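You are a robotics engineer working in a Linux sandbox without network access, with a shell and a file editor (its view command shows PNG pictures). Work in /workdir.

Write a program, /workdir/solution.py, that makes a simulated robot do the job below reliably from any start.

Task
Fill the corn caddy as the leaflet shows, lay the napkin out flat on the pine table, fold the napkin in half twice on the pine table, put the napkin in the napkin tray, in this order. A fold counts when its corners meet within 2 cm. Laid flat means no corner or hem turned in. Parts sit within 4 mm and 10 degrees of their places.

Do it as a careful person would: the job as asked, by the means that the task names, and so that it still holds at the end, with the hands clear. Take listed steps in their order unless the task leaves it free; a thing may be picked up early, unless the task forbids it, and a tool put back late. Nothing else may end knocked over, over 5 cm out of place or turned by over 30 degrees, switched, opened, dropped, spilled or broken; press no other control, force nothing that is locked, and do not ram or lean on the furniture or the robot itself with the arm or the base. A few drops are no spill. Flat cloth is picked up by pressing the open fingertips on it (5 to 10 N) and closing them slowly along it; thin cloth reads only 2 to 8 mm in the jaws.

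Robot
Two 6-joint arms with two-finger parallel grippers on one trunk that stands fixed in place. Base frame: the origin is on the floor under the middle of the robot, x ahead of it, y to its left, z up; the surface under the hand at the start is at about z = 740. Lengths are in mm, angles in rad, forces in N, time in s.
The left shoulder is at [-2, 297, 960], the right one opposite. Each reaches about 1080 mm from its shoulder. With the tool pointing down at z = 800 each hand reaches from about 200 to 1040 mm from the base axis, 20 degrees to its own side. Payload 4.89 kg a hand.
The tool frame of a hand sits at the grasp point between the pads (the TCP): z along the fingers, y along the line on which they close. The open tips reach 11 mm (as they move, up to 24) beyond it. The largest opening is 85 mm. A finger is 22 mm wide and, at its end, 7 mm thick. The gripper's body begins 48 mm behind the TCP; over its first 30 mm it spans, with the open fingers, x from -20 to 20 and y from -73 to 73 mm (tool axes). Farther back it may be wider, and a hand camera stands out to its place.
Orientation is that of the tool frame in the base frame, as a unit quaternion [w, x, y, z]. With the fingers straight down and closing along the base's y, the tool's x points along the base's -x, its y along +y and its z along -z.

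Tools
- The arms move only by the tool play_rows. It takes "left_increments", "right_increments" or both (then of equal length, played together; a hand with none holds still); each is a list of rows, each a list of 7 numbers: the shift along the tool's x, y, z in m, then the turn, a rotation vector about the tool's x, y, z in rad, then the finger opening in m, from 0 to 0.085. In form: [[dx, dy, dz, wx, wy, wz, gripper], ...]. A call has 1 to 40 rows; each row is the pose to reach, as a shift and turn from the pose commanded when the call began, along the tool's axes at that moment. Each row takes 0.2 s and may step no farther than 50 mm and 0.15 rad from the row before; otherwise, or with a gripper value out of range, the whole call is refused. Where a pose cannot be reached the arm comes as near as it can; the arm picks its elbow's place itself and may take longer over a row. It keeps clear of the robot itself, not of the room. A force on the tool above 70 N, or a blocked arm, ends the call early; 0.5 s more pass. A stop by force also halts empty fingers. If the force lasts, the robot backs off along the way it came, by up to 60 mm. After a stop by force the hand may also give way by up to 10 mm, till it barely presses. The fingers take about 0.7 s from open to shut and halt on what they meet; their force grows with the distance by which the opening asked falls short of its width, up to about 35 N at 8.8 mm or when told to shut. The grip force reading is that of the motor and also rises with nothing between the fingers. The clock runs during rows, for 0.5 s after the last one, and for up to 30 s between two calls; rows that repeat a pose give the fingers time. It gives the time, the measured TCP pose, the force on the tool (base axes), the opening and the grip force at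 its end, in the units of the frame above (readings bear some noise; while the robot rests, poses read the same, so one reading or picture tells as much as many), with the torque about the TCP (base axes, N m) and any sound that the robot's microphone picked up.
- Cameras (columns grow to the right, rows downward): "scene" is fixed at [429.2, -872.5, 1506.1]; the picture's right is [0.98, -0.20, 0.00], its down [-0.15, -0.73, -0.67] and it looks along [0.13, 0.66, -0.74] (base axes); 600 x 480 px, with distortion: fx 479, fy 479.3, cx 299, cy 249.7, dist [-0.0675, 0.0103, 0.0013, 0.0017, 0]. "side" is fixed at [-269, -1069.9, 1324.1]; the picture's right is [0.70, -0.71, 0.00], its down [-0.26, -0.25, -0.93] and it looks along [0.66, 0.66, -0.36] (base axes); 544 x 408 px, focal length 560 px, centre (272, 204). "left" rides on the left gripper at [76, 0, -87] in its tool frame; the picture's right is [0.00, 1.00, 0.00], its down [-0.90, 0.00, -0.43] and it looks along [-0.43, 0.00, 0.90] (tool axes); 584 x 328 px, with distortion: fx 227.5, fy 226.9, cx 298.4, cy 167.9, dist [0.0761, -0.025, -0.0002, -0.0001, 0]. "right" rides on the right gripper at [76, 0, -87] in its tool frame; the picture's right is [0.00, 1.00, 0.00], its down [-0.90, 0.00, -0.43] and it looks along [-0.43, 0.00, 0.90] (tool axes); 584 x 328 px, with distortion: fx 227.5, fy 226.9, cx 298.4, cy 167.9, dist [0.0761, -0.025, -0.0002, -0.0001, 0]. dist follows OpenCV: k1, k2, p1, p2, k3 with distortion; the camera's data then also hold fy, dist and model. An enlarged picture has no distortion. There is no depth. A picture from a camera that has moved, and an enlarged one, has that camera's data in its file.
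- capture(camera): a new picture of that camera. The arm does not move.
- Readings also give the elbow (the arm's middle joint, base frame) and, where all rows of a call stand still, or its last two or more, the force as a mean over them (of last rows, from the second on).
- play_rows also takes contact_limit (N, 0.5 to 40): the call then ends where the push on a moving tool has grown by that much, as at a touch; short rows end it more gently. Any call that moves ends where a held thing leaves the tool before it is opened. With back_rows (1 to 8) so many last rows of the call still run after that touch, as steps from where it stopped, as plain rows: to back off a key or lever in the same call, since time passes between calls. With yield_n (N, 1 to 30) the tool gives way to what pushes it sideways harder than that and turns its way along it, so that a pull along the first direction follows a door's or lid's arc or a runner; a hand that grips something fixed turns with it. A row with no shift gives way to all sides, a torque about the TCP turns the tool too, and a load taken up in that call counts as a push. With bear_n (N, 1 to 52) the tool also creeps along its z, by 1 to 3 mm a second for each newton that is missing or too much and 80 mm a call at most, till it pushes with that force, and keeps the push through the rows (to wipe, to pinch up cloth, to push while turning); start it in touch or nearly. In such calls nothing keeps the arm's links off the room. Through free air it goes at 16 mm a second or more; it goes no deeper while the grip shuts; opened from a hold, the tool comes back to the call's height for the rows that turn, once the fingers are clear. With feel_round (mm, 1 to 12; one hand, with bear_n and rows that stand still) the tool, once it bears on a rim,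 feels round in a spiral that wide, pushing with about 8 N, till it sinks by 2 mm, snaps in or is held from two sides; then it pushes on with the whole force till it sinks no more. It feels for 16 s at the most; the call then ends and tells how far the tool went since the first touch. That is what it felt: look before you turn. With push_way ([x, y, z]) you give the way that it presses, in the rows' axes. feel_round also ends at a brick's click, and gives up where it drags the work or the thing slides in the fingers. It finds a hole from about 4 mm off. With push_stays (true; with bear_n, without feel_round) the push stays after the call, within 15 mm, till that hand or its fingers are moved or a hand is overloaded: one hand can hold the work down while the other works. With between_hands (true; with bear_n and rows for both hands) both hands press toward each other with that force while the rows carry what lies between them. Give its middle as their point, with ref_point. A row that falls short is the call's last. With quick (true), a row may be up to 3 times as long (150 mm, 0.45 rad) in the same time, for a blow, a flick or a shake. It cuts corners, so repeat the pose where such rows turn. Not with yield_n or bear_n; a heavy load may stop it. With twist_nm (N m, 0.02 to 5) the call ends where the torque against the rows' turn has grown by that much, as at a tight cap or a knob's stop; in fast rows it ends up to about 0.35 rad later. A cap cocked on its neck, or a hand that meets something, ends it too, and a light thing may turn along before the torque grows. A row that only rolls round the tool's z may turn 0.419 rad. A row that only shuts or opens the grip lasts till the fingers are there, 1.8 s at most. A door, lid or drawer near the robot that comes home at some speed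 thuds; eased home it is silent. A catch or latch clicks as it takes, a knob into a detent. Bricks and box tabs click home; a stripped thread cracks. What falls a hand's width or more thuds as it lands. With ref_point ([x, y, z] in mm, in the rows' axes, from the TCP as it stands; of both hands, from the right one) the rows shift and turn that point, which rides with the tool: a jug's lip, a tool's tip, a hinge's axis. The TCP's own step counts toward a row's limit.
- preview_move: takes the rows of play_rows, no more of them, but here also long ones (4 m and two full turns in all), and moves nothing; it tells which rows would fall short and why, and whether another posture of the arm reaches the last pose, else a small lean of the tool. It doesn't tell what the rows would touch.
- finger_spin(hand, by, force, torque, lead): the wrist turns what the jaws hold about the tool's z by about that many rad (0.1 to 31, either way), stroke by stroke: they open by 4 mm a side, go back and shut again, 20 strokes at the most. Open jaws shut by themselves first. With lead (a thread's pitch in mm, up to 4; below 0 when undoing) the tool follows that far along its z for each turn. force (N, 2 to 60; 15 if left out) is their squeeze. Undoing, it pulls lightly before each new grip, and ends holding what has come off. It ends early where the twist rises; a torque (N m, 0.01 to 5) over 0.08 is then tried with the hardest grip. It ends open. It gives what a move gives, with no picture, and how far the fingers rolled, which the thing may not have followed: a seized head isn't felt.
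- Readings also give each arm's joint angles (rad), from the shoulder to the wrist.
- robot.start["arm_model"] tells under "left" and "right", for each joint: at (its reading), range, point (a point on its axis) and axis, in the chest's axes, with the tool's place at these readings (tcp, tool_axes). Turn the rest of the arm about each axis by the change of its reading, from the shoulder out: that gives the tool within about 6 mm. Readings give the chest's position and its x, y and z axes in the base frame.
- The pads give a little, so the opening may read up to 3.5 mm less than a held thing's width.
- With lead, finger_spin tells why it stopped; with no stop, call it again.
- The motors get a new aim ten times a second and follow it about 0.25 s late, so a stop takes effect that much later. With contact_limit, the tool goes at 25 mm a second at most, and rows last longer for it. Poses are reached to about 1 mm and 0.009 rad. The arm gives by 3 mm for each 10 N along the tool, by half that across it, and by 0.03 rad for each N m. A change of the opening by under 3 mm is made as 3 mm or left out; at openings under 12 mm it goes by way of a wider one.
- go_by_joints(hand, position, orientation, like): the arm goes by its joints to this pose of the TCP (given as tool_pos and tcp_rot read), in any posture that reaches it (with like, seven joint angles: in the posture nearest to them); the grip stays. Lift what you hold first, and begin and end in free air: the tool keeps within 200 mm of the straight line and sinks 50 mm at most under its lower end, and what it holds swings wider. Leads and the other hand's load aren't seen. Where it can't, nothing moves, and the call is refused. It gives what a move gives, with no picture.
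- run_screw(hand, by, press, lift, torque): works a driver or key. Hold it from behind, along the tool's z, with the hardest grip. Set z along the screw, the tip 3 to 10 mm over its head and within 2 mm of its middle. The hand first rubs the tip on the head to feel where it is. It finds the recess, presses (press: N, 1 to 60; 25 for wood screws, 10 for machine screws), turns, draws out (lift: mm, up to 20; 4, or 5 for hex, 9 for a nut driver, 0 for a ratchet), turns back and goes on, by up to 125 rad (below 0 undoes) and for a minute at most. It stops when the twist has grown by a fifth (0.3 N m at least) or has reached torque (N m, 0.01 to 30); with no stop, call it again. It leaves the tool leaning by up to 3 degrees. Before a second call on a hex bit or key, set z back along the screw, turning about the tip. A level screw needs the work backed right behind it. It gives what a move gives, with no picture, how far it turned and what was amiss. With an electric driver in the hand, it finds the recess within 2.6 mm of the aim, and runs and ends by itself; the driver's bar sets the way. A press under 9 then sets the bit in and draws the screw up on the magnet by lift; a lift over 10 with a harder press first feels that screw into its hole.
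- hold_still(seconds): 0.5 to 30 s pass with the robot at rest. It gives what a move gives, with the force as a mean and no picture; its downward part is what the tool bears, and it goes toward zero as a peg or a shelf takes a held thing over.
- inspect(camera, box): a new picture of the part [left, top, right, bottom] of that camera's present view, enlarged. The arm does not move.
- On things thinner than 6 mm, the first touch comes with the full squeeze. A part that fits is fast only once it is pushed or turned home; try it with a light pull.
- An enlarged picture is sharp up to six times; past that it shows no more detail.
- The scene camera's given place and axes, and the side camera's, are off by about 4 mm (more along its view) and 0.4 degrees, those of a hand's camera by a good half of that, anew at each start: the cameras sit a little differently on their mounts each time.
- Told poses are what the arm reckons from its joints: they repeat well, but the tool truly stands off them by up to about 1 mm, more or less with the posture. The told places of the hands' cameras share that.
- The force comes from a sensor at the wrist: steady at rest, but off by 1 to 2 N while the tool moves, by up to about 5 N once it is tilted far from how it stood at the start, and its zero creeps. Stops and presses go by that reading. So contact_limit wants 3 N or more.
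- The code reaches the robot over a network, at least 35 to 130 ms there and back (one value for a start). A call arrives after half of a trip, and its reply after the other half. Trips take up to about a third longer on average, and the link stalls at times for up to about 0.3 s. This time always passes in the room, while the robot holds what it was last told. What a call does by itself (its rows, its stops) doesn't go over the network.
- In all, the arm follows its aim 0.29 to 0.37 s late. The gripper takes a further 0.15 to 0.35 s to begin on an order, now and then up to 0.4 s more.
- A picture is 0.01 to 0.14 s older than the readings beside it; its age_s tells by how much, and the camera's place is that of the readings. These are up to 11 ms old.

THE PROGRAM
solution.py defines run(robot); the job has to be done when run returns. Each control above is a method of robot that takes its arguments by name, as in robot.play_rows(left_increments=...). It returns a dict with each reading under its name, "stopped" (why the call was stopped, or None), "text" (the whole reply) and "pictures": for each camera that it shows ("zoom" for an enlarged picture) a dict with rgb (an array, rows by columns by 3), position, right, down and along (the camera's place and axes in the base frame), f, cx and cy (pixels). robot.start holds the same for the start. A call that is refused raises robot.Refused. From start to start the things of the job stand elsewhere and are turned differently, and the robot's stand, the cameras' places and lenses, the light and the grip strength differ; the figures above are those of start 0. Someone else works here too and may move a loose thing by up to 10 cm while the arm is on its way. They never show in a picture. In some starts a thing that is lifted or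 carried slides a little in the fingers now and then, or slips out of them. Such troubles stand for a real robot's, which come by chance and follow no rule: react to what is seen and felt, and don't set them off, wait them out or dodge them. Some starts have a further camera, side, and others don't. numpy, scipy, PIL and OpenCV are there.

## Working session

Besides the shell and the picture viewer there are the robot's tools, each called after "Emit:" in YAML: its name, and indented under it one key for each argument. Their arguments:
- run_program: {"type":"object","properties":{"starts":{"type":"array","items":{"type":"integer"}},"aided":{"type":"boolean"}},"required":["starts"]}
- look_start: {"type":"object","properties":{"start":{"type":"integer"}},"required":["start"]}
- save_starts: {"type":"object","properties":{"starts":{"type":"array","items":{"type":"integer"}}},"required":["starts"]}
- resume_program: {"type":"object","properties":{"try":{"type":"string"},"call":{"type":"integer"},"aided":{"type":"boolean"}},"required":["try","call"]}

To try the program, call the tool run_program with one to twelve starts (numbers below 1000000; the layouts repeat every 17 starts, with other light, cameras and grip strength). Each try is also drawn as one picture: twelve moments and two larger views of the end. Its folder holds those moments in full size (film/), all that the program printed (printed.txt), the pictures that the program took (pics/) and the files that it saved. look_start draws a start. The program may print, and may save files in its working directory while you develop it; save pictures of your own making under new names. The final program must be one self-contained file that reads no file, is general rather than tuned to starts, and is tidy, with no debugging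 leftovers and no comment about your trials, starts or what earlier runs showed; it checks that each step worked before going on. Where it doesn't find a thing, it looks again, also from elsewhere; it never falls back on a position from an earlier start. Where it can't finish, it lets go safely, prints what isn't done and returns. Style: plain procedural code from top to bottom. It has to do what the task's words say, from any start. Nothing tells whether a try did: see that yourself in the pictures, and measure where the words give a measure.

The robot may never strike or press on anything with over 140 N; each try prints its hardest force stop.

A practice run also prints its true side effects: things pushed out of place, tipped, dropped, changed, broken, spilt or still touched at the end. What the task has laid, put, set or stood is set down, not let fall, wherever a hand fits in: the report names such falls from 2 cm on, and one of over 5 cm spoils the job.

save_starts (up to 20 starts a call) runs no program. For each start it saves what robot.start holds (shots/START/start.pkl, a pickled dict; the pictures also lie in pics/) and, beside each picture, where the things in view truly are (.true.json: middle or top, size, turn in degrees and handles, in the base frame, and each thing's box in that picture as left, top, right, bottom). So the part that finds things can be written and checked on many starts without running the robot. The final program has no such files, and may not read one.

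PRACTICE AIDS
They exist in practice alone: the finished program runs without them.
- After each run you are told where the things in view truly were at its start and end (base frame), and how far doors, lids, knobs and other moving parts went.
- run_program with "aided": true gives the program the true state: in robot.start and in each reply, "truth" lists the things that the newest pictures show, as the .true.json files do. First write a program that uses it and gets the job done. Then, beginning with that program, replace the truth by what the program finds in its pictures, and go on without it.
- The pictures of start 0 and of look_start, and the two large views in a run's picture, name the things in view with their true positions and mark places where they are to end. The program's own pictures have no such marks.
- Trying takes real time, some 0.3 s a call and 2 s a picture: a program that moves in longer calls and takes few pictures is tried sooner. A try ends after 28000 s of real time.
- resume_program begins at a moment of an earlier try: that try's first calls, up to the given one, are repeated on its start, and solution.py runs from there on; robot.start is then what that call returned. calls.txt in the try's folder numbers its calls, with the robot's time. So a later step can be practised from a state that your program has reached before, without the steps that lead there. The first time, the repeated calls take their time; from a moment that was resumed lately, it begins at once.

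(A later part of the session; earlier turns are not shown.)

View /workdir/v/m1.png

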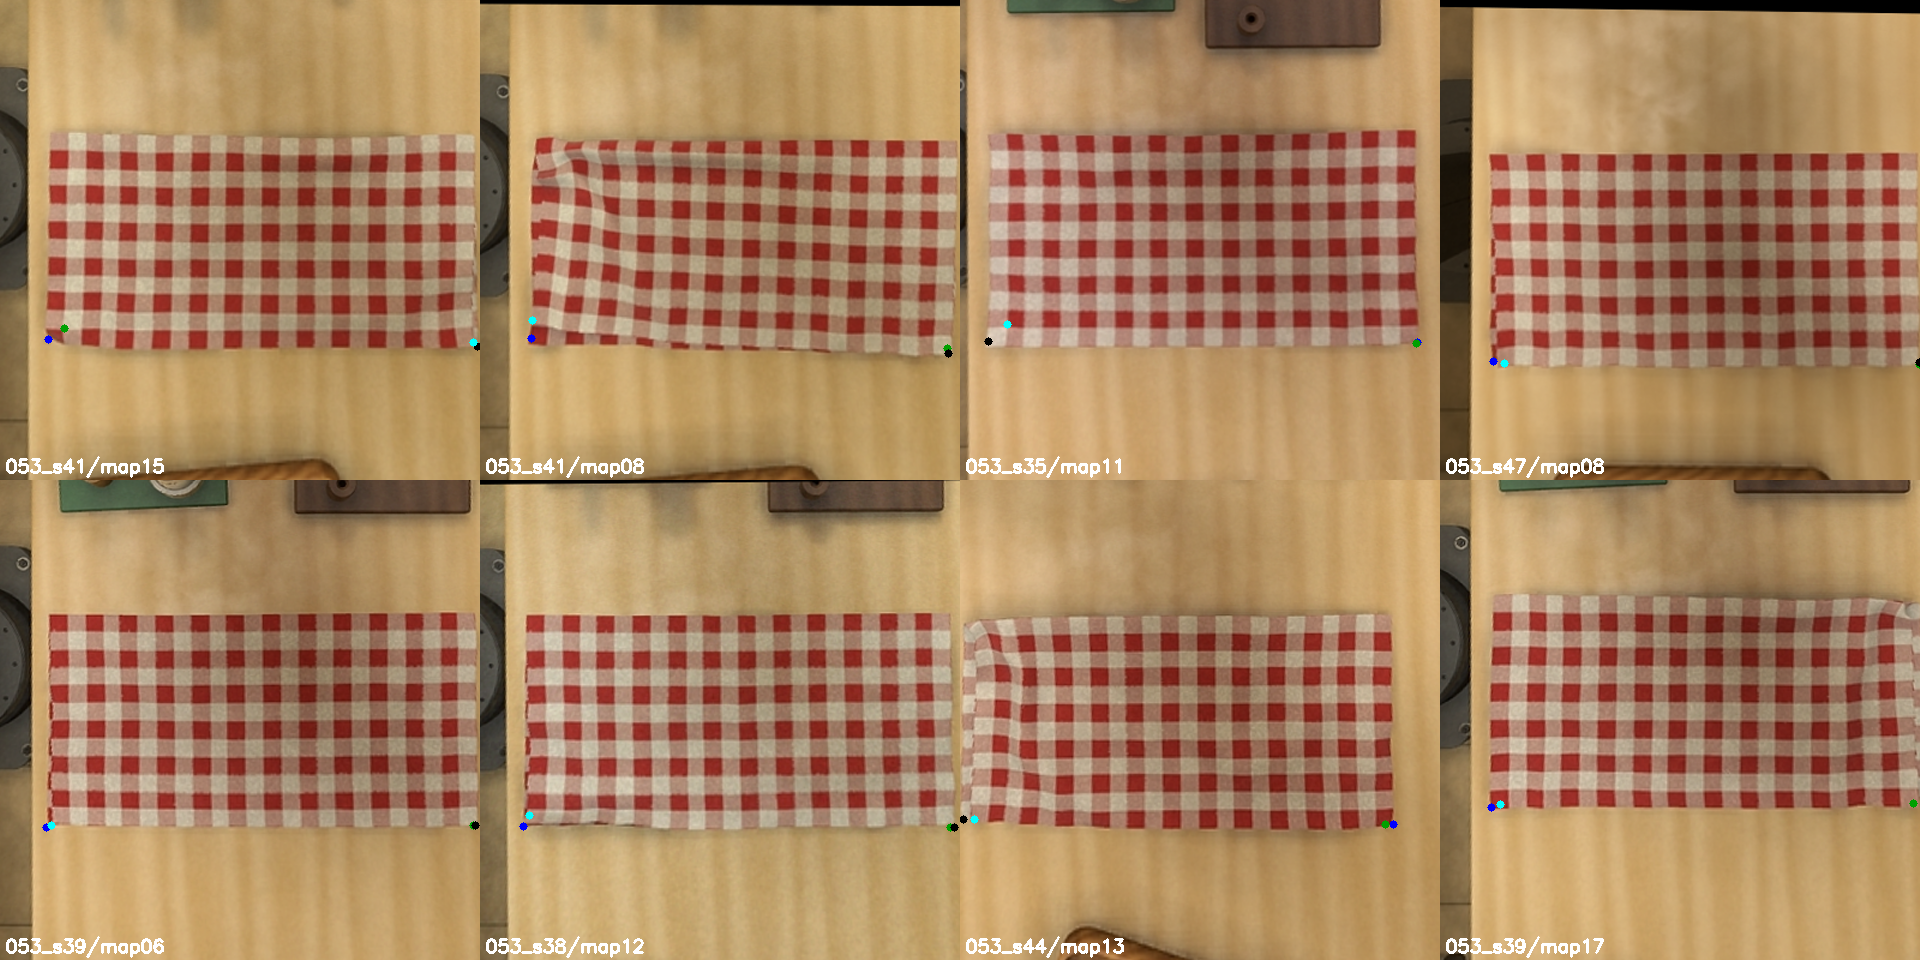

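View /workdir/v/m.png

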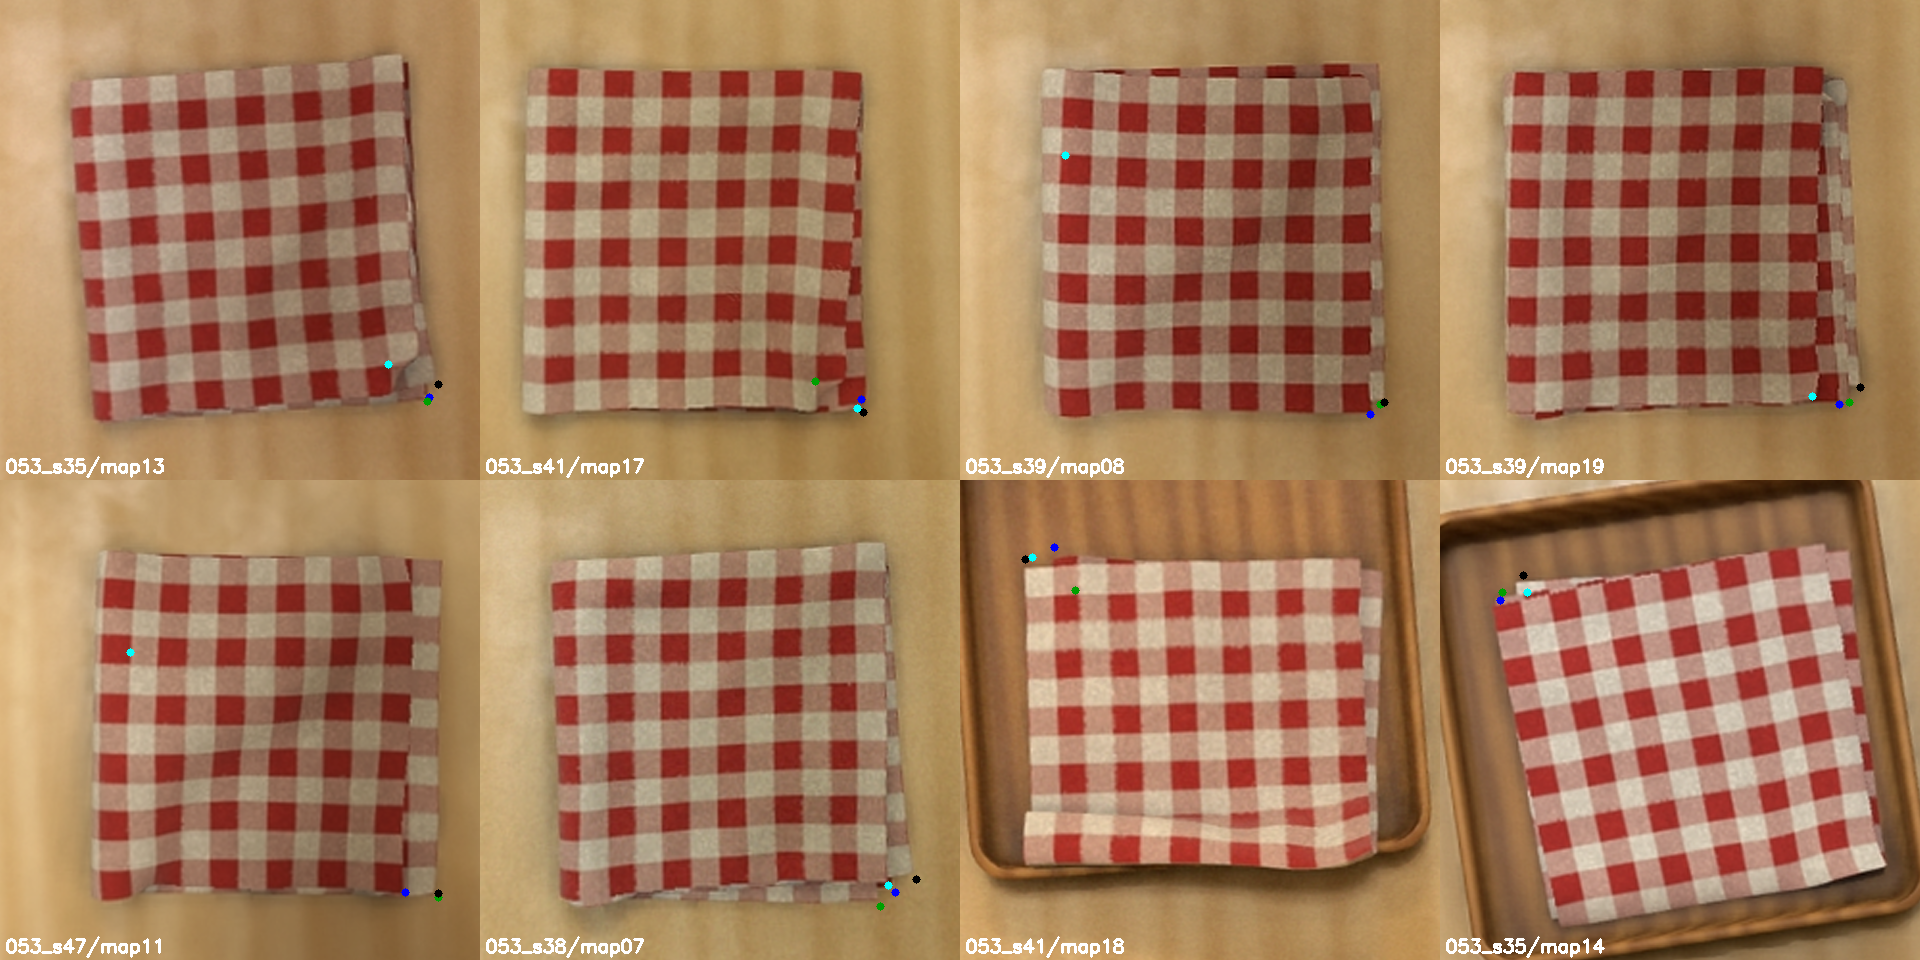

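```bash
cd /workdir; for d in runs/044_start* runs/051_start* runs/053_start*; do awk -v d=$d '/FOLD2/{f=1;u=""} f&&/ under /{u=$0} f&&/ faces /{fa=$0} f&&/VIEW.*=0\.[23]/{ if(fa!=""){split(fa,a," "); split(u,b," "); print d, a[4],a[5], "U",b[6],"F",a[6],$4; fa=""}; f=0} /FOLD1|TRAY/{f=0}' $d/log.txt; done | sed 's/runs\///'; grep -h " tray " runs/053_start4[17]/log.txt; grep -h " tray " runs/053_start*/log.txt | awk '{print $6,$7,$8,$9}' | tr '\n' ';'; ls runs/053_start47/pics | sed -n '95,125p'
```

```text
044_start6 [2.0, 2.0] U [[-56,80,-1],[-53,83,0],[304,84,1],[300,81,1]] F [[-11,76,31],[-11,77,31],[334,87,1],[331,82,1]] Q7
051_start0 [2.0, 2.0] U [[309,75,1],[-46,82,1],[-48,86,7],[307,76,1]] F [[339,74,1],[-3,78,18],[-4,81,20],[337,75,1]] Q25
051_start10 [1.9, 1.9] U [[-52,88,1],[304,92,1],[303,90,9],[-48,86,4]] F [[-4,87,22],[335,92,1],[334,90,9],[-3,83,20]] Q19
051_start12 [2.2, 2.2] U [[300,92,5],[-55,86,0],[-56,87,-1],[300,92,1]] F [[330,91,5],[-12,81,31],[-12,81,30],[329,91,1]] Q6
051_start13 [2.1, 2.1] U [[309,88,1],[-48,83,0],[-51,85,1],[305,88,3]] F [[334,92,1],[-6,80,25],[-10,79,35],[330,93,3]] Q14
051_start14 [2.0, 2.0] U [[306,81,1],[-50,88,0],[-52,88,0],[305,81,2]] F [[337,81,1],[-5,85,23],[-5,85,25],[336,81,2]] Q15
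051_start16 [2.0, 2.0] U [[304,88,1],[-54,87,-1],[-52,85,1],[299,85,3]] F [[333,91,1],[-12,85,30],[-13,81,33],[328,88,3]] Q6
051_start2 [2.0, 2.0] U [[304,84,1],[-52,86,-2],[-55,88,0],[300,84,4]] F [[333,85,1],[-9,82,28],[-15,80,38],[328,86,4]] Q14
051_start6 [2.0, 2.0] U [[-54,85,-2],[300,93,3],[301,90,4],[-50,80,0]] F [[-11,79,30],[327,94,3],[327,92,4],[-14,69,37]] Q19
051_start7 [1.6, 2.0] U [[301,90,3],[-55,84,5],[-49,74,1],[306,55,1]] F [[323,95,3],[-16,69,38],[-9,68,25],[332,58,1]] Q36
051_start8 [2.0, 2.0] U [[306,85,1],[-48,85,0],[-50,83,0],[302,90,1]] F [[332,89,1],[-10,78,30],[-12,75,34],[328,94,1]] Q16
053_start34 [2.0, 1.6] U [[297,89,3],[-56,87,-3],[-57,89,-2],[296,90,3]] F [[322,90,3],[-10,83,29],[-8,77,27],[320,92,3]] Q10
053_start35 [2.0, 2.0] U [[302,91,1],[300,92,2],[-57,86,11],[-41,73,1]] F [[330,93,1],[327,95,1],[-16,75,37],[-4,68,17]] Q30
053_start37 [1.9, 1.9] U [[-57,86,-1],[298,80,5],[303,82,8],[-53,86,2]] F [[-11,82,28],[328,82,5],[333,84,8],[-10,83,27]] Q9
053_start38 [2.0, 2.0] U [[306,90,1],[299,95,4],[-58,89,-1],[-48,90,0]] F [[330,97,1],[319,105,3],[-17,77,41],[-10,81,29]] Q24
053_start38 [2.0, 2.0] U [[-59,88,3],[298,99,1],[300,100,1],[-54,85,11]] F [[-12,82,32],[327,97,1],[329,97,1],[-11,78,30]] Q7
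053_start39 [1.6, 1.6] U [[-61,90,-4],[295,90,2],[297,90,3],[-57,89,1]] F [[-7,88,23],[324,85,2],[326,84,3],[1,74,12]] real
053_start39 [2.0, 2.0] U [[-55,91,6],[297,88,14],[306,82,10],[-47,87,0]] F [[-11,86,30],[328,88,14],[337,82,10],[-5,84,20]] Q26
053_start41 [2.0, 2.0] U [[-53,85,-2],[-41,76,6],[304,87,1],[300,84,9]] F [[-14,82,34],[1,76,11],[335,87,1],[330,85,9]] Q30
053_start43 [2.0, 2.0] U [[300,97,1],[-55,90,-9],[-53,84,-3],[295,96,4]] F [[331,98,1],[-13,85,32],[-12,78,31],[326,97,4]] Q13
053_start47 [1.5, 1.5] U [[-59,86,-2],[297,91,1],[297,89,4],[-52,88,12]] F [[2,82,12],[324,91,1],[324,89,4],[30,85,11]] real
053_start49 [1.9, 1.9] U [[-56,89,6],[-55,86,5],[300,85,1],[296,87,13]] F [[-6,84,22],[-8,86,24],[331,85,1],[327,87,13]] Q8
365.4 tray [550. 276.] met 0.50 [-2.1  3.7] lane [635. -50.] width 386
732.7 tray [553. 314.] met 0.37 [ 1.  41.7] lane [635. -31.] width 423
382.1 tray [434. 302.] met 0.42 [-1.8 43.1] lane [481. -56.] width 471
0.66 [-1.2 5.5] lane;0.65 [-1.2 5.1] lane;0.57 [-3.8 8. ];0.57 [-3.4 8.3] lane;0.56 [6.1 0.5] lane;0.65 [0.4 0.6] lane;0.55 [-2.6 3.4] lane;0.44 [3.4 1. ];0.48 [-0.9 1. ];0.50 [-2.1 3.7] lane;0.37 [ 1. 41.7];0.50 [2.5 4.4] lane;0.48 [2.5 4.4] lane;0.51 [0.3 0.4] lane;0.62 [-2.3 2.3] lane;0.63 [-2.2 1.9] lane;0.42 [-1.8 43.1] lane;0.48 [-1.2 0.8] lane;0.58 [1.1 2.9] lane;0.61 [-0.5 -1.6] lane;165_zoom.json
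165_zoom.png
167_zoom.json
167_zoom.png
177_right.json
177_right.png
178_zoom.json
178_zoom.png
180_zoom.json
180_zoom.png
185_zoom.json
185_zoom.png
190_zoom.json
190_zoom.png
193_zoom.json
193_zoom.png
195_zoom.json
195_zoom.png
197_zoom.json
197_zoom.png
211_zoom.json
211_zoom.png
213_zoom.json
213_zoom.png
221_right.json
221_right.png
222_zoom.json
222_zoom.png
224_zoom.json
224_zoom.png
229_zoom.json
```

```bash
cd /workdir; cat src/30_finding.py | sed -n 1,140p
```

```text
# ---------------------------------------------------------------- finding things

CORNER = np.array([0.0, -1050.0])   # where the maps of the table begin
CELL = 5                            # their cells' size


def cell_at(cells, places):
    return sample(cells, (places - CORNER) / CELL - 0.5)


def ramp(value, low, high):
    return np.clip((value - low) / (high - low), 0, 1)


def develop(pic):
    """Adds the picture's tones, and for each of SHADES how much each pixel looks like it, judged against the pine."""
    L = np.log(smooth(pic['rgb'], 0.6) + 6)
    tint = np.dstack([L[..., 0] - L[..., 1], L[..., 2] - L[..., 1], L[..., 1]])
    pine = (np.abs(tint[..., :2] - (0.21, -0.4)) < (0.09, 0.13)).all(2) & (tint[..., 2] > np.percentile(tint[..., 2], 80) - 0.5)
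    tint -= np.median(tint[pine], 0) if pine.mean() > 0.05 else (0.21, -0.4, 5)
    r, b, light = np.moveaxis(tint, 2, 0)
    neutral = ramp(np.abs(r + 0.55 * b), 0.14, 0.07) * ramp(b, 0.6, 0.45)
    pine = (neutral > 0.9) & (np.abs(b - 0.3 * light) < 0.14) & (light > -0.8)
    sheen, shadow = (local_mean(v, pine, min(0.06 * pic['f'], 25)) for v in (b, light))
    white = neutral * ramp(b - sheen, 0.05, 0.15)
    pic['shades'] = np.float32(np.dstack([
        ramp(b, -0.15, -0.45) * ramp(r, 0.45, 0.3), ramp(r, 0.15, 0.4) * ramp(b, 0.55, 0.4) * ramp(b + r, -0.3, 0),
        ramp(b, 0.35, 0.6) * ramp(r, -0.25, -0.1), white, np.maximum(white, neutral * ramp(light - shadow, -0.15, -0.35)),
        ramp(-r - 0.6 * b, 0.08, 0.22) * ramp(b, -0.3, -0.15),
        ramp(light, -0.3, -0.55) * ramp(r + 0.55 * b, 0.03, 0.09) * ramp(r + b, 0.55, 0.4),
        neutral * ramp(np.abs(b - sheen), 0.2, 0.12) * ramp(light, -1.1, -0.8),
        ramp(r + 0.55 * b, 0.03, 0.07) * ramp(b, 0.06, 0) * ramp(r + b, 0.3, 0.2) * ramp(light, -1.3, -1.0)]))
    pic['unexplained'] = pic['shades'].copy()
    L = np.log(smooth(pic['rgb'], 0.6) + 14)
    pic['tones'] = 0.6 * L.mean(2, keepdims=True) + 1.6 * (L - L.mean(2, keepdims=True))
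    return pic


def mount(pic, error):
    """Sets a hand camera's place and axes right by the error of its mount (shift and turn, in the tool frame)."""
    R = pic['tool'][1]
    pic['position'] = pic['told'][0] + R @ error[:3]
    pic['right'], pic['down'], pic['along'] = Rotation.from_rotvec(R @ error[3:]).apply(pic['told'][1:])
    return pic


def photo(points=None, hand='right'):
    """A picture of a hand's camera: all of it, or enlarged so that it just holds the points."""
    p, R = pose(hand)
    if points is None:
        pic = capture(hand)
    else:
        first, (p0, R0) = state['lenses'][hand]
        px = project(first, (points - p) @ R @ R0.T + p0)
        size = np.array(first['rgb'].shape[1::-1], float)
        half = size * np.clip((np.ptp(px, axis=0) / size).max(), 1 / 6, 1) / 2
        centre = np.clip((px.min(0) + px.max(0)) / 2, half, size - half)
        pic = enlarge(hand, [*(centre - half), *(centre + half)])
    pic = {**pic, 'tool': (p, R), 'opening': width(hand), 'told': np.array([pic[k] for k in ('position', 'right', 'down', 'along')], float)}
    dev_keep(pic)  #dev
    return develop(mount(pic, state['mount'][hand]))


def surround(items, margin):
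    points = np.vstack([placed(item, SHAPES[item['kind']]['spots'][:, :3]) for item in items])
    return np.vstack([points + margin * step for step in np.vstack([np.eye(3), -np.eye(3)])])


def visible_spots(item, pic, others=()):
    """The spots on the thing that the picture shows: their places, how squarely each is seen, and the shade it should have."""
    spots = SHAPES[item['kind']]['spots']
    points = placed(item, spots[:, :3])
    facing = ((spots[:, 3:6] @ item['R'].T) * unit(pic['position'] - points)).sum(1)
    use = (facing > 0.2) & in_view(pic, points) & ~hidden(points, pic['position'], [item, *others])
    return points[use], facing[use], spots[use, 7].astype(int)


def likeness(item, shifts, pics):
    """How well what is still unexplained in the pictures agrees with the thing after each of the shifts."""
    total, count = np.zeros(len(shifts)), 1e-6
    for pic in pics:
        points, facing, shade = visible_spots(item, pic)
        px = np.clip(np.round(project(pic, shifts[:, None] + points)).astype(int), 0, np.array(pic['rgb'].shape[1::-1]) - 1)
        total, count = total + pic['unexplained'][px[..., 1], px[..., 0], shade] @ facing, count + facing.sum()
    return total / count


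def silhouette(pic, item, shade=None):
    skin = SHAPES[item['kind']]['skin']
    px = np.round(project(pic, placed(item, skin[:, :3] if shade is None else skin[skin[:, 7] == shade, :3]))).astype(int)
    mask = np.zeros(pic['rgb'].shape[:2], np.uint8)
    px = px[((px >= 0) & (px < mask.shape[::-1])).all(1)]
    mask[px[:, 1], px[:, 0]] = 1
    return grow(mask, 1 + 3.5 * pic['f'] / dist(item['p'], pic['position']))


def account_for(item, pics):
    """Marks a thing that has been found as explained, so that it is not found again."""
    for pic in pics:
        for shade in set(SHAPES[item['kind']]['skin'][:, 7].astype(int)):
            pic['unexplained'][silhouette(pic, item, shade), shade] = 0


def patches(shade, pics, centre, half, heights, size, most):
    """The places where all pictures show the shade over about `size`, clearest first."""
    g = np.arange(-half, half, 3.0)
    cells = centre[:2] + np.dstack(np.meshgrid(g, g)).reshape(-1, 2)
    votes = []
    for z in heights:
        points = np.c_[cells, np.full(len(cells), z)]
        maps, views = [], []
        for pic in pics:
            px = project(pic, points)
            views.append(((px >= 0) & (px < pic['rgb'].shape[1::-1])).all(1).reshape(len(g), -1))
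            maps.append(smooth(sample(pic['unexplained'][..., SHADES.index(shade)], px).reshape(len(g), -1) * views[-1], size / 12))
        count = np.sum(views, 0)
        votes.append((np.sum(np.sqrt(maps) * views, 0) / np.maximum(count, min(len(pics), 2))) ** 2)
    vote = np.max(votes, 0) * (1 if size > 100 else ~cell_at(state['barred'], cells).reshape(len(g), -1))
    peaks = np.flatnonzero((vote == cv2.dilate(vote, disc(int(size / 4) + 1))) & (vote > 0.12))
    chosen = []
    for k in peaks[np.argsort(-vote.flat[peaks])]:
        if len(chosen) < most and all(dist(cells[k], other) > size * 0.7 for other in chosen):
            chosen.append(cells[k])
    return chosen


def resting(kind, axes, spot):
    """The thing turned by `axes`, with its middle over the spot and its lowest point level with it."""
    lowest = (SHAPES[kind]['edges'][:, :3] @ axes[2]).min()
    return thing(kind, spot - at_height(axes @ SHAPES[kind]['middle'], lowest), axes)


def search(kind, near, z, postures, span, pics):
    """The thing in each posture at its likeliest place with its middle about `near`, likeliest first."""
    g = np.linspace(-span, span, 9)
    shifts = np.dstack([*np.meshgrid(g, g), np.zeros((9, 9))]).reshape(-1, 3)
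    found = []
    for axes in postures:
```

```bash
cd /workdir; sed -n 140,231p src/30_finding.py; grep -n "tray" src/20_shapes.py src/35_survey.py src/40_caddy.py; sed -n '/^def fit/,/^def /p' src/20_shapes.py; ls runs/053_start47/pics | grep -E "^36[0-9]"; grep -n "" runs/053_start41/calls.txt | grep -E " 73[0-3]\.| 36[2-5]\."; cat dev/caddytools.py | head -40
```

```text
    for axes in postures:
        item = resting(kind, axes, at_height(near, z))
        like = likeness(item, shifts, pics)
        found.append({**item, 'p': item['p'] + shifts[like.argmax()], 'like': like.max()})
    return sorted(found, key=lambda item: -item['like'])


def rated(item, pics, others=()):
    """Adds how well the thing's colours agree with the pictures: all of them, and the one that marks it out."""
    _, facing, shade = map(np.concatenate, zip(*[visible_spots(item, pic, others) for pic in pics]))
    seen = np.vstack([sample(pic['shades'], project(pic, visible_spots(item, pic, others)[0])) for pic in pics])
    agree, vivid = seen[np.arange(len(shade)), shade], shade <= SHADES.index('purple')
    if item['kind'] == 'salt':
        mark = 1 - seen[:, :3].max(1) @ facing / (facing.sum() + 1e-6)
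    else:
        mark = agree[vivid] @ facing[vivid] / (facing[vivid].sum() + 1e-6)
    like = agree @ facing / (facing.sum() + 1e-6)
    return {**item, 'like': like, 'mark': mark, 'merit': item['met'] + 0.5 * like}


LEAST_MARK = {'salt': 0.9, 'chili': 0.35, 'lavender': 0.12, 'cup': 0.5, 'lid': 0.4, 'holder': 0.72}


def believable(item, others):
    """Whether a fitted part shows its lines and its colour, and is neither sunk into something else nor out of bounds."""
    spots = SHAPES[item['kind']]['spots']
    core = placed(item, spots[:, :3] - 3 * spots[:, 3:6])
    sunk = np.any([core[:, 2] < TABLE - 2] + [inside(other, core) for other in others], 0).mean()
    item['sunk'] = sunk  #dev
    return (item['met'] > 0.36 and item['mark'] > LEAST_MARK[item['kind']] and sunk < 0.12
            and state['edge'] - 14 < middle(item)[0] < state['edge'] + DEPTH + 5)


DEPTH = 491                         # the back of the table, from this far behind its edge, belongs to the standing leaflet
FLAT = (8, 8, 0.2, 0.05, 0.05, 6)   # the play of a thing that stands flat on the table
LOOSE = (8, 8, 4, 12, 12, 12)       # and of one that may lean


def find_base(kind, pics, centre, half):
    """Finds the caddy, the seasoning board or the tray."""
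    found = []
    for near in patches({'caddy': 'green', 'board': 'brown', 'tray': 'tan'}[kind], pics, centre, half, [TABLE + 8], 170, 3):
        rough = search(kind, near, TABLE, [turned(UP, a) for a in range(0, 360, 12)], 32, pics)[0]
        for flip in (0, 180):
            close = search(kind, rough['p'][:2], TABLE, [turned(UP, flip + a) @ rough['R'] for a in range(-6, 7, 3)], 8, pics)[0]
            found.append(rated(fit(close, pics, FLAT, (9, 4, 2)), pics))
    best = max(found, key=lambda item: item['merit'], default=None)
    return best if best and best['met'] > 0.3 and best['like'] > 0.35 else None


def support(point, bases):
    """The height of what a thing at this point rests on."""
    for base in bases:
        half = SHAPES[base['kind']]['pieces'][0]['half']
        if (np.abs((at_height(point, TABLE) - base['p']) @ base['R']) < half + 1).all():
            return TABLE + half[2] + 0.5
    return TABLE


def postures_of(tilts, step):
    return [turned(UP, a) @ turned([0, 1, 0], tilt) for tilt in tilts for a in range(0, 360, step if tilt % 180 else 360)]


def best_of(rough, pics, known):
    found = [rated(fit(item, pics, LOOSE, (7, 4, 2), known), pics, known) for item in rough]
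    dev_found(rough and rough[0]['kind'], found)  #dev
    return max((item for item in found if believable(item, known)), key=lambda item: item['merit'], default=None)


def find_part(kind, pics, centre, half, known, guesses=()):
    """Finds a loose part among what is not yet accounted for: standing or lying, and failing that askew on something."""
    shade = {'salt': 'white', 'chili': 'red', 'lavender': 'purple', 'lid': 'white'}.get(kind, 'yellow')
    bases = [item for item in known if item['kind'] in ('caddy', 'board')]
    places = patches(shade, pics, centre, half, TABLE + np.array([9, 19, 30, 42, 54]), 18 if kind == 'holder' else 30, 6)
    if kind in ('salt', 'lid'):
        places += patches({'salt': 'steel', 'lid': 'yellow'}[kind], pics, centre, half, TABLE + np.array([25, 60, 72]), 20, 4)
    rough = []
    for near in places:
        found = search(kind, near, support(near, bases), postures_of({'holder': [90], 'lid': [0]}.get(kind, [0, 90]), 20), 16, pics)
        upright = [item for item in found[2:] if item['R'][2, 2] > 0.9]
        turned_round = [item for item in found if item['R'][:, 2] @ found[0]['R'][:, 2] < -0.9][:1]
        rough += found[:2] + upright + turned_round
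    enough = max([item['like'] for item in rough], default=0) * (0.3 if kind in ('salt', 'lid') else 0.6)
    best = best_of([*guesses, *[item for item in rough if item['like'] >= enough]], pics, known)
    if best and best['met'] > 0.48:
        return best
    rough = [best] if best else []
    for near in places[:2] + places[6:7]:
        found = [item for rise in (0, 12, 24, 38) for item in
                 search(kind, near, TABLE + rise, postures_of([0, 25, 50, 75, 100, 150, 180], 40), 20, pics)]
        rough += sorted(found, key=lambda item: -item['like'])[:6]
    return best_of(rough, pics, known)
src/20_shapes.py:91:    'tray': shape_of(slab(235, 235, 6, 'tan', 30))}
def fit(item, pics, play, reaches=(5, 2), others=(), axes=np.eye(3)):
    """Fits a thing to the pictures. `play` is how far it may be off along the axes (mm) and round them (degrees)."""
    stiffness = 1 / np.r_[play[:3], np.radians(play[3:])] ** 2
    total, met = np.zeros(6), 0
    for reach in reaches:
        found = [f for f in (edges_near(item, pic, reach, others) for pic in pics) if f]
        if not found:
            break
        centre = middle(item)
        x, met = match_edges(found, [lever(f, centre, axes) for f in found], stiffness, -total, reach)
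        item, total = nudged(item, x, centre, axes), total + x
    return {**item, 'met': met}
367_zoom.json
367_zoom.png
248:248 363.9 s play_rows
249:249 364.0 s capture
250:250 365.4 s play_rows
251:251 365.5 s inspect
402:402 731.1 s play_rows
403:403 731.2 s capture
404:404 732.7 s play_rows
405:405 732.7 s inspect
import pickle
KIND={'salt shaker':'salt','chili shaker':'chili','lavender shaker':'lavender','butter cup':'cup','butter cup lid':'lid','corn holder':'holder','corn caddy':'caddy','seasoning board':'board'}
def dev_keep(pic):
    state.setdefault('kept',[]).append({**{k:v for k,v in pic.items()},'truth':state.get('truth'),'mount':state['mount'].copy(),'clock':state['now']['clock']})
def dev_found(kind,found): pass
def true_of(item):
    c=[t for t in state.get('truth') or [] if KIND.get(t['name'])==item['kind']]
    return min(c,key=lambda t:dist(t['centre'],middle(item))) if c else None
def dev_error(item):
    t=true_of(item)
    return '' if not t else 'ERR %s tilt %.0f/%d'%((middle(item)-t['centre']).round(1),np.degrees(np.arccos(min(1,item['R'][2,2]))),t['tilt'])
def dev_check(kind,item):
    t=item and true_of(item)
    if not item or (t and dist(t['centre'],middle(item))>5): log('DETECT',kind,item and (middle(item).round(),round(item['met'],2),round(item['like'],2)),t and t['centre'])
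    return item
def dev_save():
    keep=[{k:(cv2.imencode('.png',v)[1] if k=='rgb' else v) for k,v in p.items()} for p in state.get('kept',[])]
    pickle.dump(keep,open('kept.pkl','wb'))
```

```bash
cd /workdir; for s in 41 47; do ls runs/053_start$s/pics | grep png | tr '\n' ' '; echo; done; ls runs/051_start0/pics | grep png | tr '\n' ' '; sed -n 1,100p src/20_shapes.py; cat dev/kv.py
```

```text
000_left.png 000_right.png 000_scene.png 000_side.png 003_right.png 006_zoom.png 008_zoom.png 010_zoom.png 013_zoom.png 015_right.png 016_zoom.png 019_right.png 020_zoom.png 022_right.png 023_zoom.png 026_zoom.png 028_zoom.png 037_right.png 038_zoom.png 041_zoom.png 045_zoom.png 049_zoom.png 051_zoom.png 054_zoom.png 056_zoom.png 065_zoom.png 067_zoom.png 069_right.png 070_zoom.png 073_right.png 074_zoom.png 076_right.png 077_zoom.png 080_zoom.png 082_zoom.png 091_right.png 092_zoom.png 094_zoom.png 098_zoom.png 102_zoom.png 104_zoom.png 106_zoom.png 109_zoom.png 122_zoom.png 124_zoom.png 133_zoom.png 138_zoom.png 141_zoom.png 149_right.png 150_zoom.png 152_zoom.png 156_zoom.png 159_zoom.png 162_zoom.png 164_zoom.png 166_zoom.png 174_right.png 175_zoom.png 177_zoom.png 181_zoom.png 185_zoom.png 187_zoom.png 189_zoom.png 191_zoom.png 199_right.png 200_zoom.png 202_zoom.png 207_zoom.png 210_zoom.png 212_zoom.png 214_zoom.png 216_zoom.png 229_zoom.png 231_zoom.png 239_right.png 240_zoom.png 242_zoom.png 246_zoom.png 250_zoom.png 252_zoom.png 254_zoom.png 256_zoom.png 264_right.png 265_zoom.png 267_zoom.png 271_zoom.png 274_zoom.png 277_zoom.png 279_zoom.png 281_zoom.png 283_left.png 285_zoom.png 287_zoom.png 298_zoom.png 300_zoom.png 313_zoom.png 324_zoom.png 334_zoom.png 342_zoom.png 345_zoom.png 350_zoom.png 359_zoom.png 361_zoom.png 371_zoom.png 382_zoom.png 389_zoom.png 391_zoom.png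 398_zoom.png 407_zoom.png 415_zoom.png 417_zoom.png 422_zoom.png 431_zoom.png 437_zoom.png 441_zoom.png 443_zoom.png 448_zoom.png 450_left.png 452_zoom.png 458_zoom.png 460_zoom.png 466_zoom.png 469_zoom.png 472_zoom.png 
000_left.png 000_right.png 000_scene.png 000_side.png 003_right.png 006_zoom.png 008_zoom.png 011_zoom.png 013_zoom.png 016_right.png 017_zoom.png 019_right.png 020_zoom.png 022_right.png 023_zoom.png 030_zoom.png 033_zoom.png 044_right.png 045_zoom.png 047_zoom.png 052_zoom.png 057_zoom.png 060_zoom.png 065_zoom.png 067_zoom.png 078_right.png 079_zoom.png 082_zoom.png 086_zoom.png 092_zoom.png 094_zoom.png 099_zoom.png 101_zoom.png 112_right.png 113_zoom.png 115_zoom.png 120_zoom.png 125_zoom.png 128_zoom.png 132_zoom.png 134_zoom.png 145_right.png 146_zoom.png 148_zoom.png 153_zoom.png 158_zoom.png 160_zoom.png 165_zoom.png 167_zoom.png 177_right.png 178_zoom.png 180_zoom.png 185_zoom.png 190_zoom.png 193_zoom.png 195_zoom.png 197_zoom.png 211_zoom.png 213_zoom.png 221_right.png 222_zoom.png 224_zoom.png 229_zoom.png 235_zoom.png 237_zoom.png 240_zoom.png 242_zoom.png 269_zoom.png 271_zoom.png 313_zoom.png 315_zoom.png 347_zoom.png 349_zoom.png 367_zoom.png 370_zoom.png 378_right.png 379_zoom.png 381_zoom.png 386_zoom.png 392_zoom.png 394_zoom.png 396_zoom.png 398_zoom.png 400_left.png 403_zoom.png 405_zoom.png 416_zoom.png 426_zoom.png 438_zoom.png 442_zoom.png 447_zoom.png 451_zoom.png 455_zoom.png 464_zoom.png 467_zoom.png 471_zoom.png 480_zoom.png 486_zoom.png 493_zoom.png 497_zoom.png 501_zoom.png 505_zoom.png 507_zoom.png 517_zoom.png 528_zoom.png 539_zoom.png 543_zoom.png 549_zoom.png 560_zoom.png 569_zoom.png 577_zoom.png 591_zoom.png 595_zoom.png 600_zoom.png 612_zoom.png 621_zoom.png 630_zoom.png 641_zoom.png 645_zoom.png 650_zoom.png 659_zoom.png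 668_zoom.png 676_zoom.png 688_zoom.png 692_zoom.png 697_zoom.png 709_zoom.png 712_zoom.png 714_zoom.png 
000_left.png 000_right.png 000_scene.png 000_side.png 003_right.png 006_zoom.png 008_zoom.png 010_zoom.png 013_zoom.png 015_right.png 016_zoom.png 019_right.png 020_zoom.png 022_right.png 023_zoom.png 026_left.png 028_zoom.png 030_zoom.png 044_zoom.png 046_zoom.png 060_zoom.png 068_zoom.png 071_zoom.png 077_zoom.png 090_zoom.png 098_zoom.png 100_zoom.png 107_zoom.png 118_zoom.png 126_zoom.png 128_zoom.png 134_zoom.png 142_zoom.png 149_zoom.png 151_zoom.png 156_zoom.png 158_zoom.png 170_zoom.png 

# ---------------------------------------------------------------- the shapes of the things

SHADES = ('yellow', 'red', 'purple', 'white', 'steel', 'green', 'brown', 'wood', 'tan')


def lathe(profile, at=(0, 0), sides=40):
    """A turned piece. The profile runs up its outside as (radius, height, shade from there on, whether a line shows there)."""
    fine = []
    for (r0, h0, shade, line), (r1, h1, _, _) in zip(profile, profile[1:]):
        n = int(np.hypot(r1 - r0, h1 - h0) / 3.5) + 1
        fine += [(r0 + (r1 - r0) * k / n, h0 + (h1 - h0) * k / n, SHADES.index(shade), line and k == 0) for k in range(n)]
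    r, h, shade, line = np.array(fine + [(*profile[-1][:2], 0, 0)], float).T[:, :, None]
    angle = np.arange(sides) * 2 * np.pi / sides

    def around(radial, up, turn):
        return np.dstack([radial * np.cos(angle + turn), radial * np.sin(angle + turn), up + 0 * radial * angle])
    corner, step = around(r, h, -np.pi / sides) + (*at, 0), 2 * np.pi / sides
    normal = unit(around(np.diff(h, axis=0), -np.diff(r, axis=0), 0))
    middle = around((r[1:] + r[:-1]) / 2, (h[1:] + h[:-1]) / 2, 0) + (*at, 0)
    area = np.hypot(np.diff(r, axis=0), np.diff(h, axis=0)) * (r[1:] + r[:-1]) / 2 * step + 0 * angle
    skin = np.dstack([middle, normal, area, shade[:-1] + 0 * angle])
    rounds = np.dstack([around(r, h, 0)[1:-1] + (*at, 0), around(r * step, 0, np.pi / 2)[1:-1], normal[:-1], normal[1:],
                        line[1:-1] + 0 * angle])
    lengthwise = np.dstack([(corner[1:] + corner[:-1]) / 2, np.diff(corner, axis=0), np.roll(normal, 1, 1), normal, 0 * area])
    section = cv2.fillPoly(np.zeros((300, 140), np.uint8), [np.int32(np.c_[r, h] * 4 + 8)], 1)
    section[:, :10] = section[:, 10:11]
    return {'skin': skin.reshape(-1, 8), 'edges': np.vstack([rounds.reshape(-1, 13), lengthwise.reshape(-1, 13)]),
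            'at': at, 'section': cv2.erode(section, disc(2))}


def rectangle(length, breadth, z, wall, top, line=0):
    """The level edges between walls that face outwards (1) or inwards (-1) and a face that looks up (1) or down (-1)."""
    edges = []
    for out in np.array([(1, 0, 0), (0, 1, 0), (-1, 0, 0), (0, -1, 0)]):
        along, centre = np.cross(UP, out) * (length, breadth, 0), out * (length, breadth, 0) / 2 + z * UP
        edges += [(*(centre + f * along), *unit(along) * 2, *wall * out, *top * UP, line) for f in np.linspace(-0.47, 0.47, 20)]
    return edges


def slab(length, breadth, height, shade, rim=0):
    """A flat board with its length along x, and a rim of that height if it has one."""
    X, Y = np.meshgrid(np.linspace(-0.5, 0.5, 47) * length, np.linspace(-0.5, 0.5, 30) * breadth)
    skin = [(x, y, height, 0, 0, 1, length * breadth / X.size, SHADES.index(shade)) for x, y in zip(X.flat, Y.flat)]
    edges = rectangle(length, breadth, rim or height, 1, 1) + rectangle(length, breadth, 0, 1, -1)
    if rim:
        edges += rectangle(length - 12, breadth - 12, rim, -1, 1, 1) + rectangle(length - 12, breadth - 12, height, -1, 0)
    return {'skin': np.array(skin), 'edges': np.array(edges), 'half': np.array([length, breadth, 2 * height]) / 2}


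def shape_of(*pieces):
    skin = np.vstack([p['skin'] for p in pieces])
    centre = (skin[:, :3].min(0) + skin[:, :3].max(0)) / 2
    evenly = np.searchsorted(np.cumsum(skin[:, 6]), (np.arange(240) + 0.5) * skin[:, 6].sum() / 240)
    return {'pieces': pieces, 'skin': skin, 'spots': skin[evenly], 'edges': np.vstack([p['edges'] for p in pieces]),
            'middle': centre, 'reach': dist(skin[:, :3], centre).max()}


def shaker(shade):
    return shape_of(lathe([(0, 0, shade, 0), (15.5, 0, shade, 0), (17, 1.5, shade, 0), (17, 51, 'steel', 1), (17, 59, 'steel', 0),
                           (12.7, 64.7, 'steel', 1), (0, 64.7, '', 0)]))


def ring(at, bore, height, shade):
    return lathe([(bore + 5.5, 5, shade, 1), (bore + 5.5, height, shade, 1), (bore + 0.5, height, shade, 0),
                  (bore, height - 0.5, shade, 1), (bore, 5, '', 0)], at)


def post(at, foot, height, shade):
    return lathe([(11, foot, shade, 1), (11, height, shade, 1), (4.7, height, shade, 0), (2.4, height - 1.6, shade, 1),
                  (2.4, foot, '', 0)], at, 24)


# Where the foot of each part belongs on the caddy, in the leaflet's order, and the height of the rim that it passes.
SEATS = [('salt', (-70, 30, 6), 22), ('chili', (0, 30, 6), 22), ('lavender', (70, 30, 6), 22), ('cup', (0, -34, 6), 19),
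         ('lid', (0, -34, 40), 46), ('holder', (-70, -34, 10), 32), ('holder', (70, -34, 10), 32)]
SHAPES = {
    'salt': shaker('white'), 'chili': shaker('red'), 'lavender': shaker('purple'),
    'cup': shape_of(lathe([(0, 0, 'yellow', 0), (23, 0, 'yellow', 0), (25, 2.5, 'yellow', 0), (25, 39.7, 'yellow', 0),
                           (22.2, 39.7, 'white', 1), (22.2, 3, 'white', 0), (0, 3, '', 0)])),
    'lid': shape_of(lathe([(0, 0, 'white', 0), (21, 0, 'white', 0), (21, 5, 'white', 0), (25, 5, 'white', 0), (25, 8.3, 'white', 0),
                           (7.4, 12, 'yellow', 1), (7.4, 22.7, 'yellow', 0), (6, 24.5, 'yellow', 0), (0, 24.5, '', 0)])),
    'holder': shape_of(lathe([(0, -0.3, 'steel', 0), (0.4, -0.3, 'steel', 0), (1.6, 5, 'steel', 0), (1.6, 22.2, 'yellow', 0),
                              (8.7, 22.2, 'yellow', 1), (8.85, 23, 'yellow', 0), (8.85, 50.5, 'yellow', 0), (7.5, 58.5, 'yellow', 0),
                              (7, 61.5, 'yellow', 0), (2.4, 67, 'yellow', 0), (0, 67, '', 0)])),
    'caddy': shape_of(slab(200, 140, 5, 'green'), ring((-70, 30), 17.7, 21.4, 'white'), ring((0, 30), 17.7, 21.4, 'red'),
                      ring((70, 30), 17.7, 21.4, 'purple'), ring((0, -34), 25.7, 18, 'yellow'),
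                      post((-70, -34), 5, 31.5, 'wood'), post((70, -34), 5, 31.5, 'wood')),
    'board': shape_of(slab(230, 145, 11.5, 'brown'), post((-95, -36), 11.5, 37, 'brown'), post((95, -36), 11.5, 37, 'brown')),
    'tray': shape_of(slab(235, 235, 6, 'tan', 30))}


def thing(kind, place, axes):
    return {'kind': kind, 'p': np.array(place, float), 'R': np.array(axes, float)}


def placed(item, points):
    return np.asarray(points, float) @ item['R'].T + item['p']

import sys,time; sys.path.insert(0,'/workdir/dev')
from dv import *
g=use('10_base.py','20_shapes.py','30_finding.py','35_survey.py','40_caddy.py'); exec(open('/workdir/dev/caddytools.py').read(),g)
g['dev_found']=lambda k,f:g.__setitem__('LAST',f); globals().update(g)
def kept(run,n):
    K=pickle.load(open(f'/workdir/runs/{run}_start{n}/kept.pkl','rb'))
    for p in K: p['rgb']=cv2.imdecode(p['rgb'],1)
    return K
def ready(p,m=None):
    return develop(mount(p,p['mount']['right'] if m is None else m))
def at(K,t): return [p for p in K if abs(p['clock']-t)<.25]
def draw(pic,items,s=1.5):
    im=cv2.resize(pic['rgb'],None,fx=s,fy=s,interpolation=cv2.INTER_CUBIC)
    for it in items:
        f=edges_near(it,pic,1,[o for o in items if o is not it])
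        if f:
            for q in (project(pic,f['X'])+.5)*s-.5: cv2.circle(im,(int(q[0]*16),int(q[1]*16)),10,(0,255,255),-1,cv2.LINE_AA,4)
    return im
```

```bash
cd /workdir; cat dev/dv.py; cat runs/053_start47/pics/403_zoom.json | head -c 900; echo; sed -n 100,225p src/20_shapes.py | sed -n '/^def edges_near/,/^def fit/p'
```

```text
import pickle,numpy as np,cv2
from PIL import Image
def load(run,n): return pickle.load(open(f'/workdir/runs/{run}_start{n}/data.pkl','rb'))
def sheet(imgs,cols,W=584,out='/workdir/v/m.png',labels=None):
    ims=[cv2.resize(np.ascontiguousarray(i),(W,int(i.shape[0]*W/i.shape[1])),interpolation=cv2.INTER_AREA if i.shape[1]>W else cv2.INTER_CUBIC) for i in imgs]
    H=max(i.shape[0] for i in ims); rows=(len(ims)+cols-1)//cols; M=np.zeros((rows*H,cols*W,3),np.uint8)
    for k,i in enumerate(ims):
        if i.ndim==2: i=np.dstack([i]*3)
        i=np.ascontiguousarray(i)
        if labels: cv2.putText(i,str(labels[k]),(3,13),0,.45,(0,255,255),1)
        M[k//cols*H:k//cols*H+i.shape[0],k%cols*W:(k%cols+1)*W]=i
    Image.fromarray(M).save(out)
def use(*files):
    g={'log':print}
    for f in files: exec(open('/workdir/src/'+f).read(),g)
    return g
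def plane_view(g,pic,o,u,v,ur,vr,s=3,grid=10):
    U,V=np.meshgrid(np.arange(ur[0],ur[1],1/s),np.arange(vr[0],vr[1],1/s))
    px=g['project'](pic,np.array(o)+U[...,None]*np.array(u)+V[...,None]*np.array(v)).astype(np.float32)
    im=cv2.remap(pic['rgb'],px[...,0],px[...,1],cv2.INTER_CUBIC)
    if grid:
        for a in range(-300,300,grid):
            x=int(round((a-ur[0])*s)); y=int(round((a-vr[0])*s)); c=(0,255,255) if a%(5*grid)==0 else (0,120,160)
            if 0<=x<im.shape[1]: im[::3,x]=c
            if 0<=y<im.shape[0]: im[y,::3]=c
    return im
{"position": [434.0, 324.3, 1239.7], "right": [1.0, 0.0003, -0.0009], "down": [0.0006, -0.9046, 0.4262], "along": [-0.0006, -0.4262, -0.9046], "f": 437.6, "cx": 290.8, "cy": 313.5, "age_s": 0.032}
def edges_near(item, pic, reach, others):
    """The points of the thing's visible lines, the way across each, and the edges that the picture shows that way."""
    edges, eye = SHAPES[item['kind']]['edges'], pic['position']
    to_eye = (eye - item['p']) @ item['R'] - edges[:, :3]
    one, two = (edges[:, 6:9] * to_eye).sum(1) > 0, (edges[:, 9:12] * to_eye).sum(1) > 0
    pick = np.flatnonzero((one != two) | (one & (edges[:, 12] > 0)))
    pick = pick[in_view(pic, placed(item, edges[pick, :3]))]
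    own = pick[~hidden(placed(item, edges[pick, :3]), eye, [item])]
    pick = own[~hidden(placed(item, edges[own, :3]), eye, others)]
    if len(pick) <= len(own) / 4:
        return None
    X, along = placed(item, edges[pick, :3]), edges[pick, 3:6] @ item['R'].T
    across = np.cross(along, unit(X - eye))
    weight, across = np.linalg.norm(across, axis=1), unit(across)
    grain = max(0.15, 0.5 * dist(X.mean(0), eye) / pic['f'])
    d = np.arange(-int(reach / grain) - 4, int(reach / grain) + 5) * grain
    line = X[:, None] + d[:, None] * across[:, None]
    seen = sum(colours_at(pic['tones'], project(pic, line + f * along[:, None])) for f in (-0.33, 0, 0.33)) / 3
    fine, wide = (np.linalg.norm(ndimage.gaussian_filter1d(seen, s, axis=1, order=1, mode='nearest'), axis=2) for s in (1.5, 6))
    a, b, c = fine[:, :-2], fine[:, 1:-1], fine[:, 2:]
    peak = np.clip(b - 0.8 * wide[:, 1:-1], 0, None) * (b >= a) * (b > c)
    return {'X': X, 'across': across, 'weight': weight, 'pick': pick, 'grain': grain,
            'offset': d[1:-1] + grain * np.clip((c - a) / (2 * (2 * b - a - c) + 1e-9), -0.5, 0.5),
            'strength': peak ** 2 / (peak ** 2 + 0.012 ** 2) * np.sqrt(peak / (peak.max(1, keepdims=True) + 1e-9))}


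def match_edges(found, slopes, stiffness, pull, reach):
    """The change of the unknowns that lays the lines best on the edges found, and the share of the lines that then lie on one."""
    x = np.zeros(len(stiffness))
    for blur in np.geomspace(reach / 1.5, 0.25, 16):
        A, b, met = np.diag(stiffness), stiffness * pull, 0
        for f, J in zip(found, slopes):
            w = f['strength'] * np.exp(-0.5 * ((f['offset'] - (J @ x)[:, None]) / max(blur, 1.5 * f['grain'])) ** 2)
            trust = f['weight'] / (w.sum(1) + 0.15) * 0.01 / (f['grain'] * blur) ** 2
            A, b = A + J.T @ (J * (trust * w.sum(1))[:, None]), b + J.T @ (trust * (w * f['offset']).sum(1))
            met += f['weight'] @ w.max(1)
        x = np.linalg.solve(A, b)
    return x, met / sum(f['weight'].sum() for f in found)


def lever(f, centre, axes):
    """How far each line moves across itself for a shift along the axes and a turn round them about `centre`."""
    return np.c_[f['across'] @ axes, np.cross(f['X'] - centre, f['across']) @ axes]


def nudged(item, x, centre, axes):
    turn = Rotation.from_rotvec(axes @ x[3:6]).as_matrix()
    return {**item, 'p': centre + turn @ (item['p'] - centre) + axes @ x[:3], 'R': turn @ item['R']}


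def fit(item, pics, play, reaches=(5, 2), others=(), axes=np.eye(3)):
```

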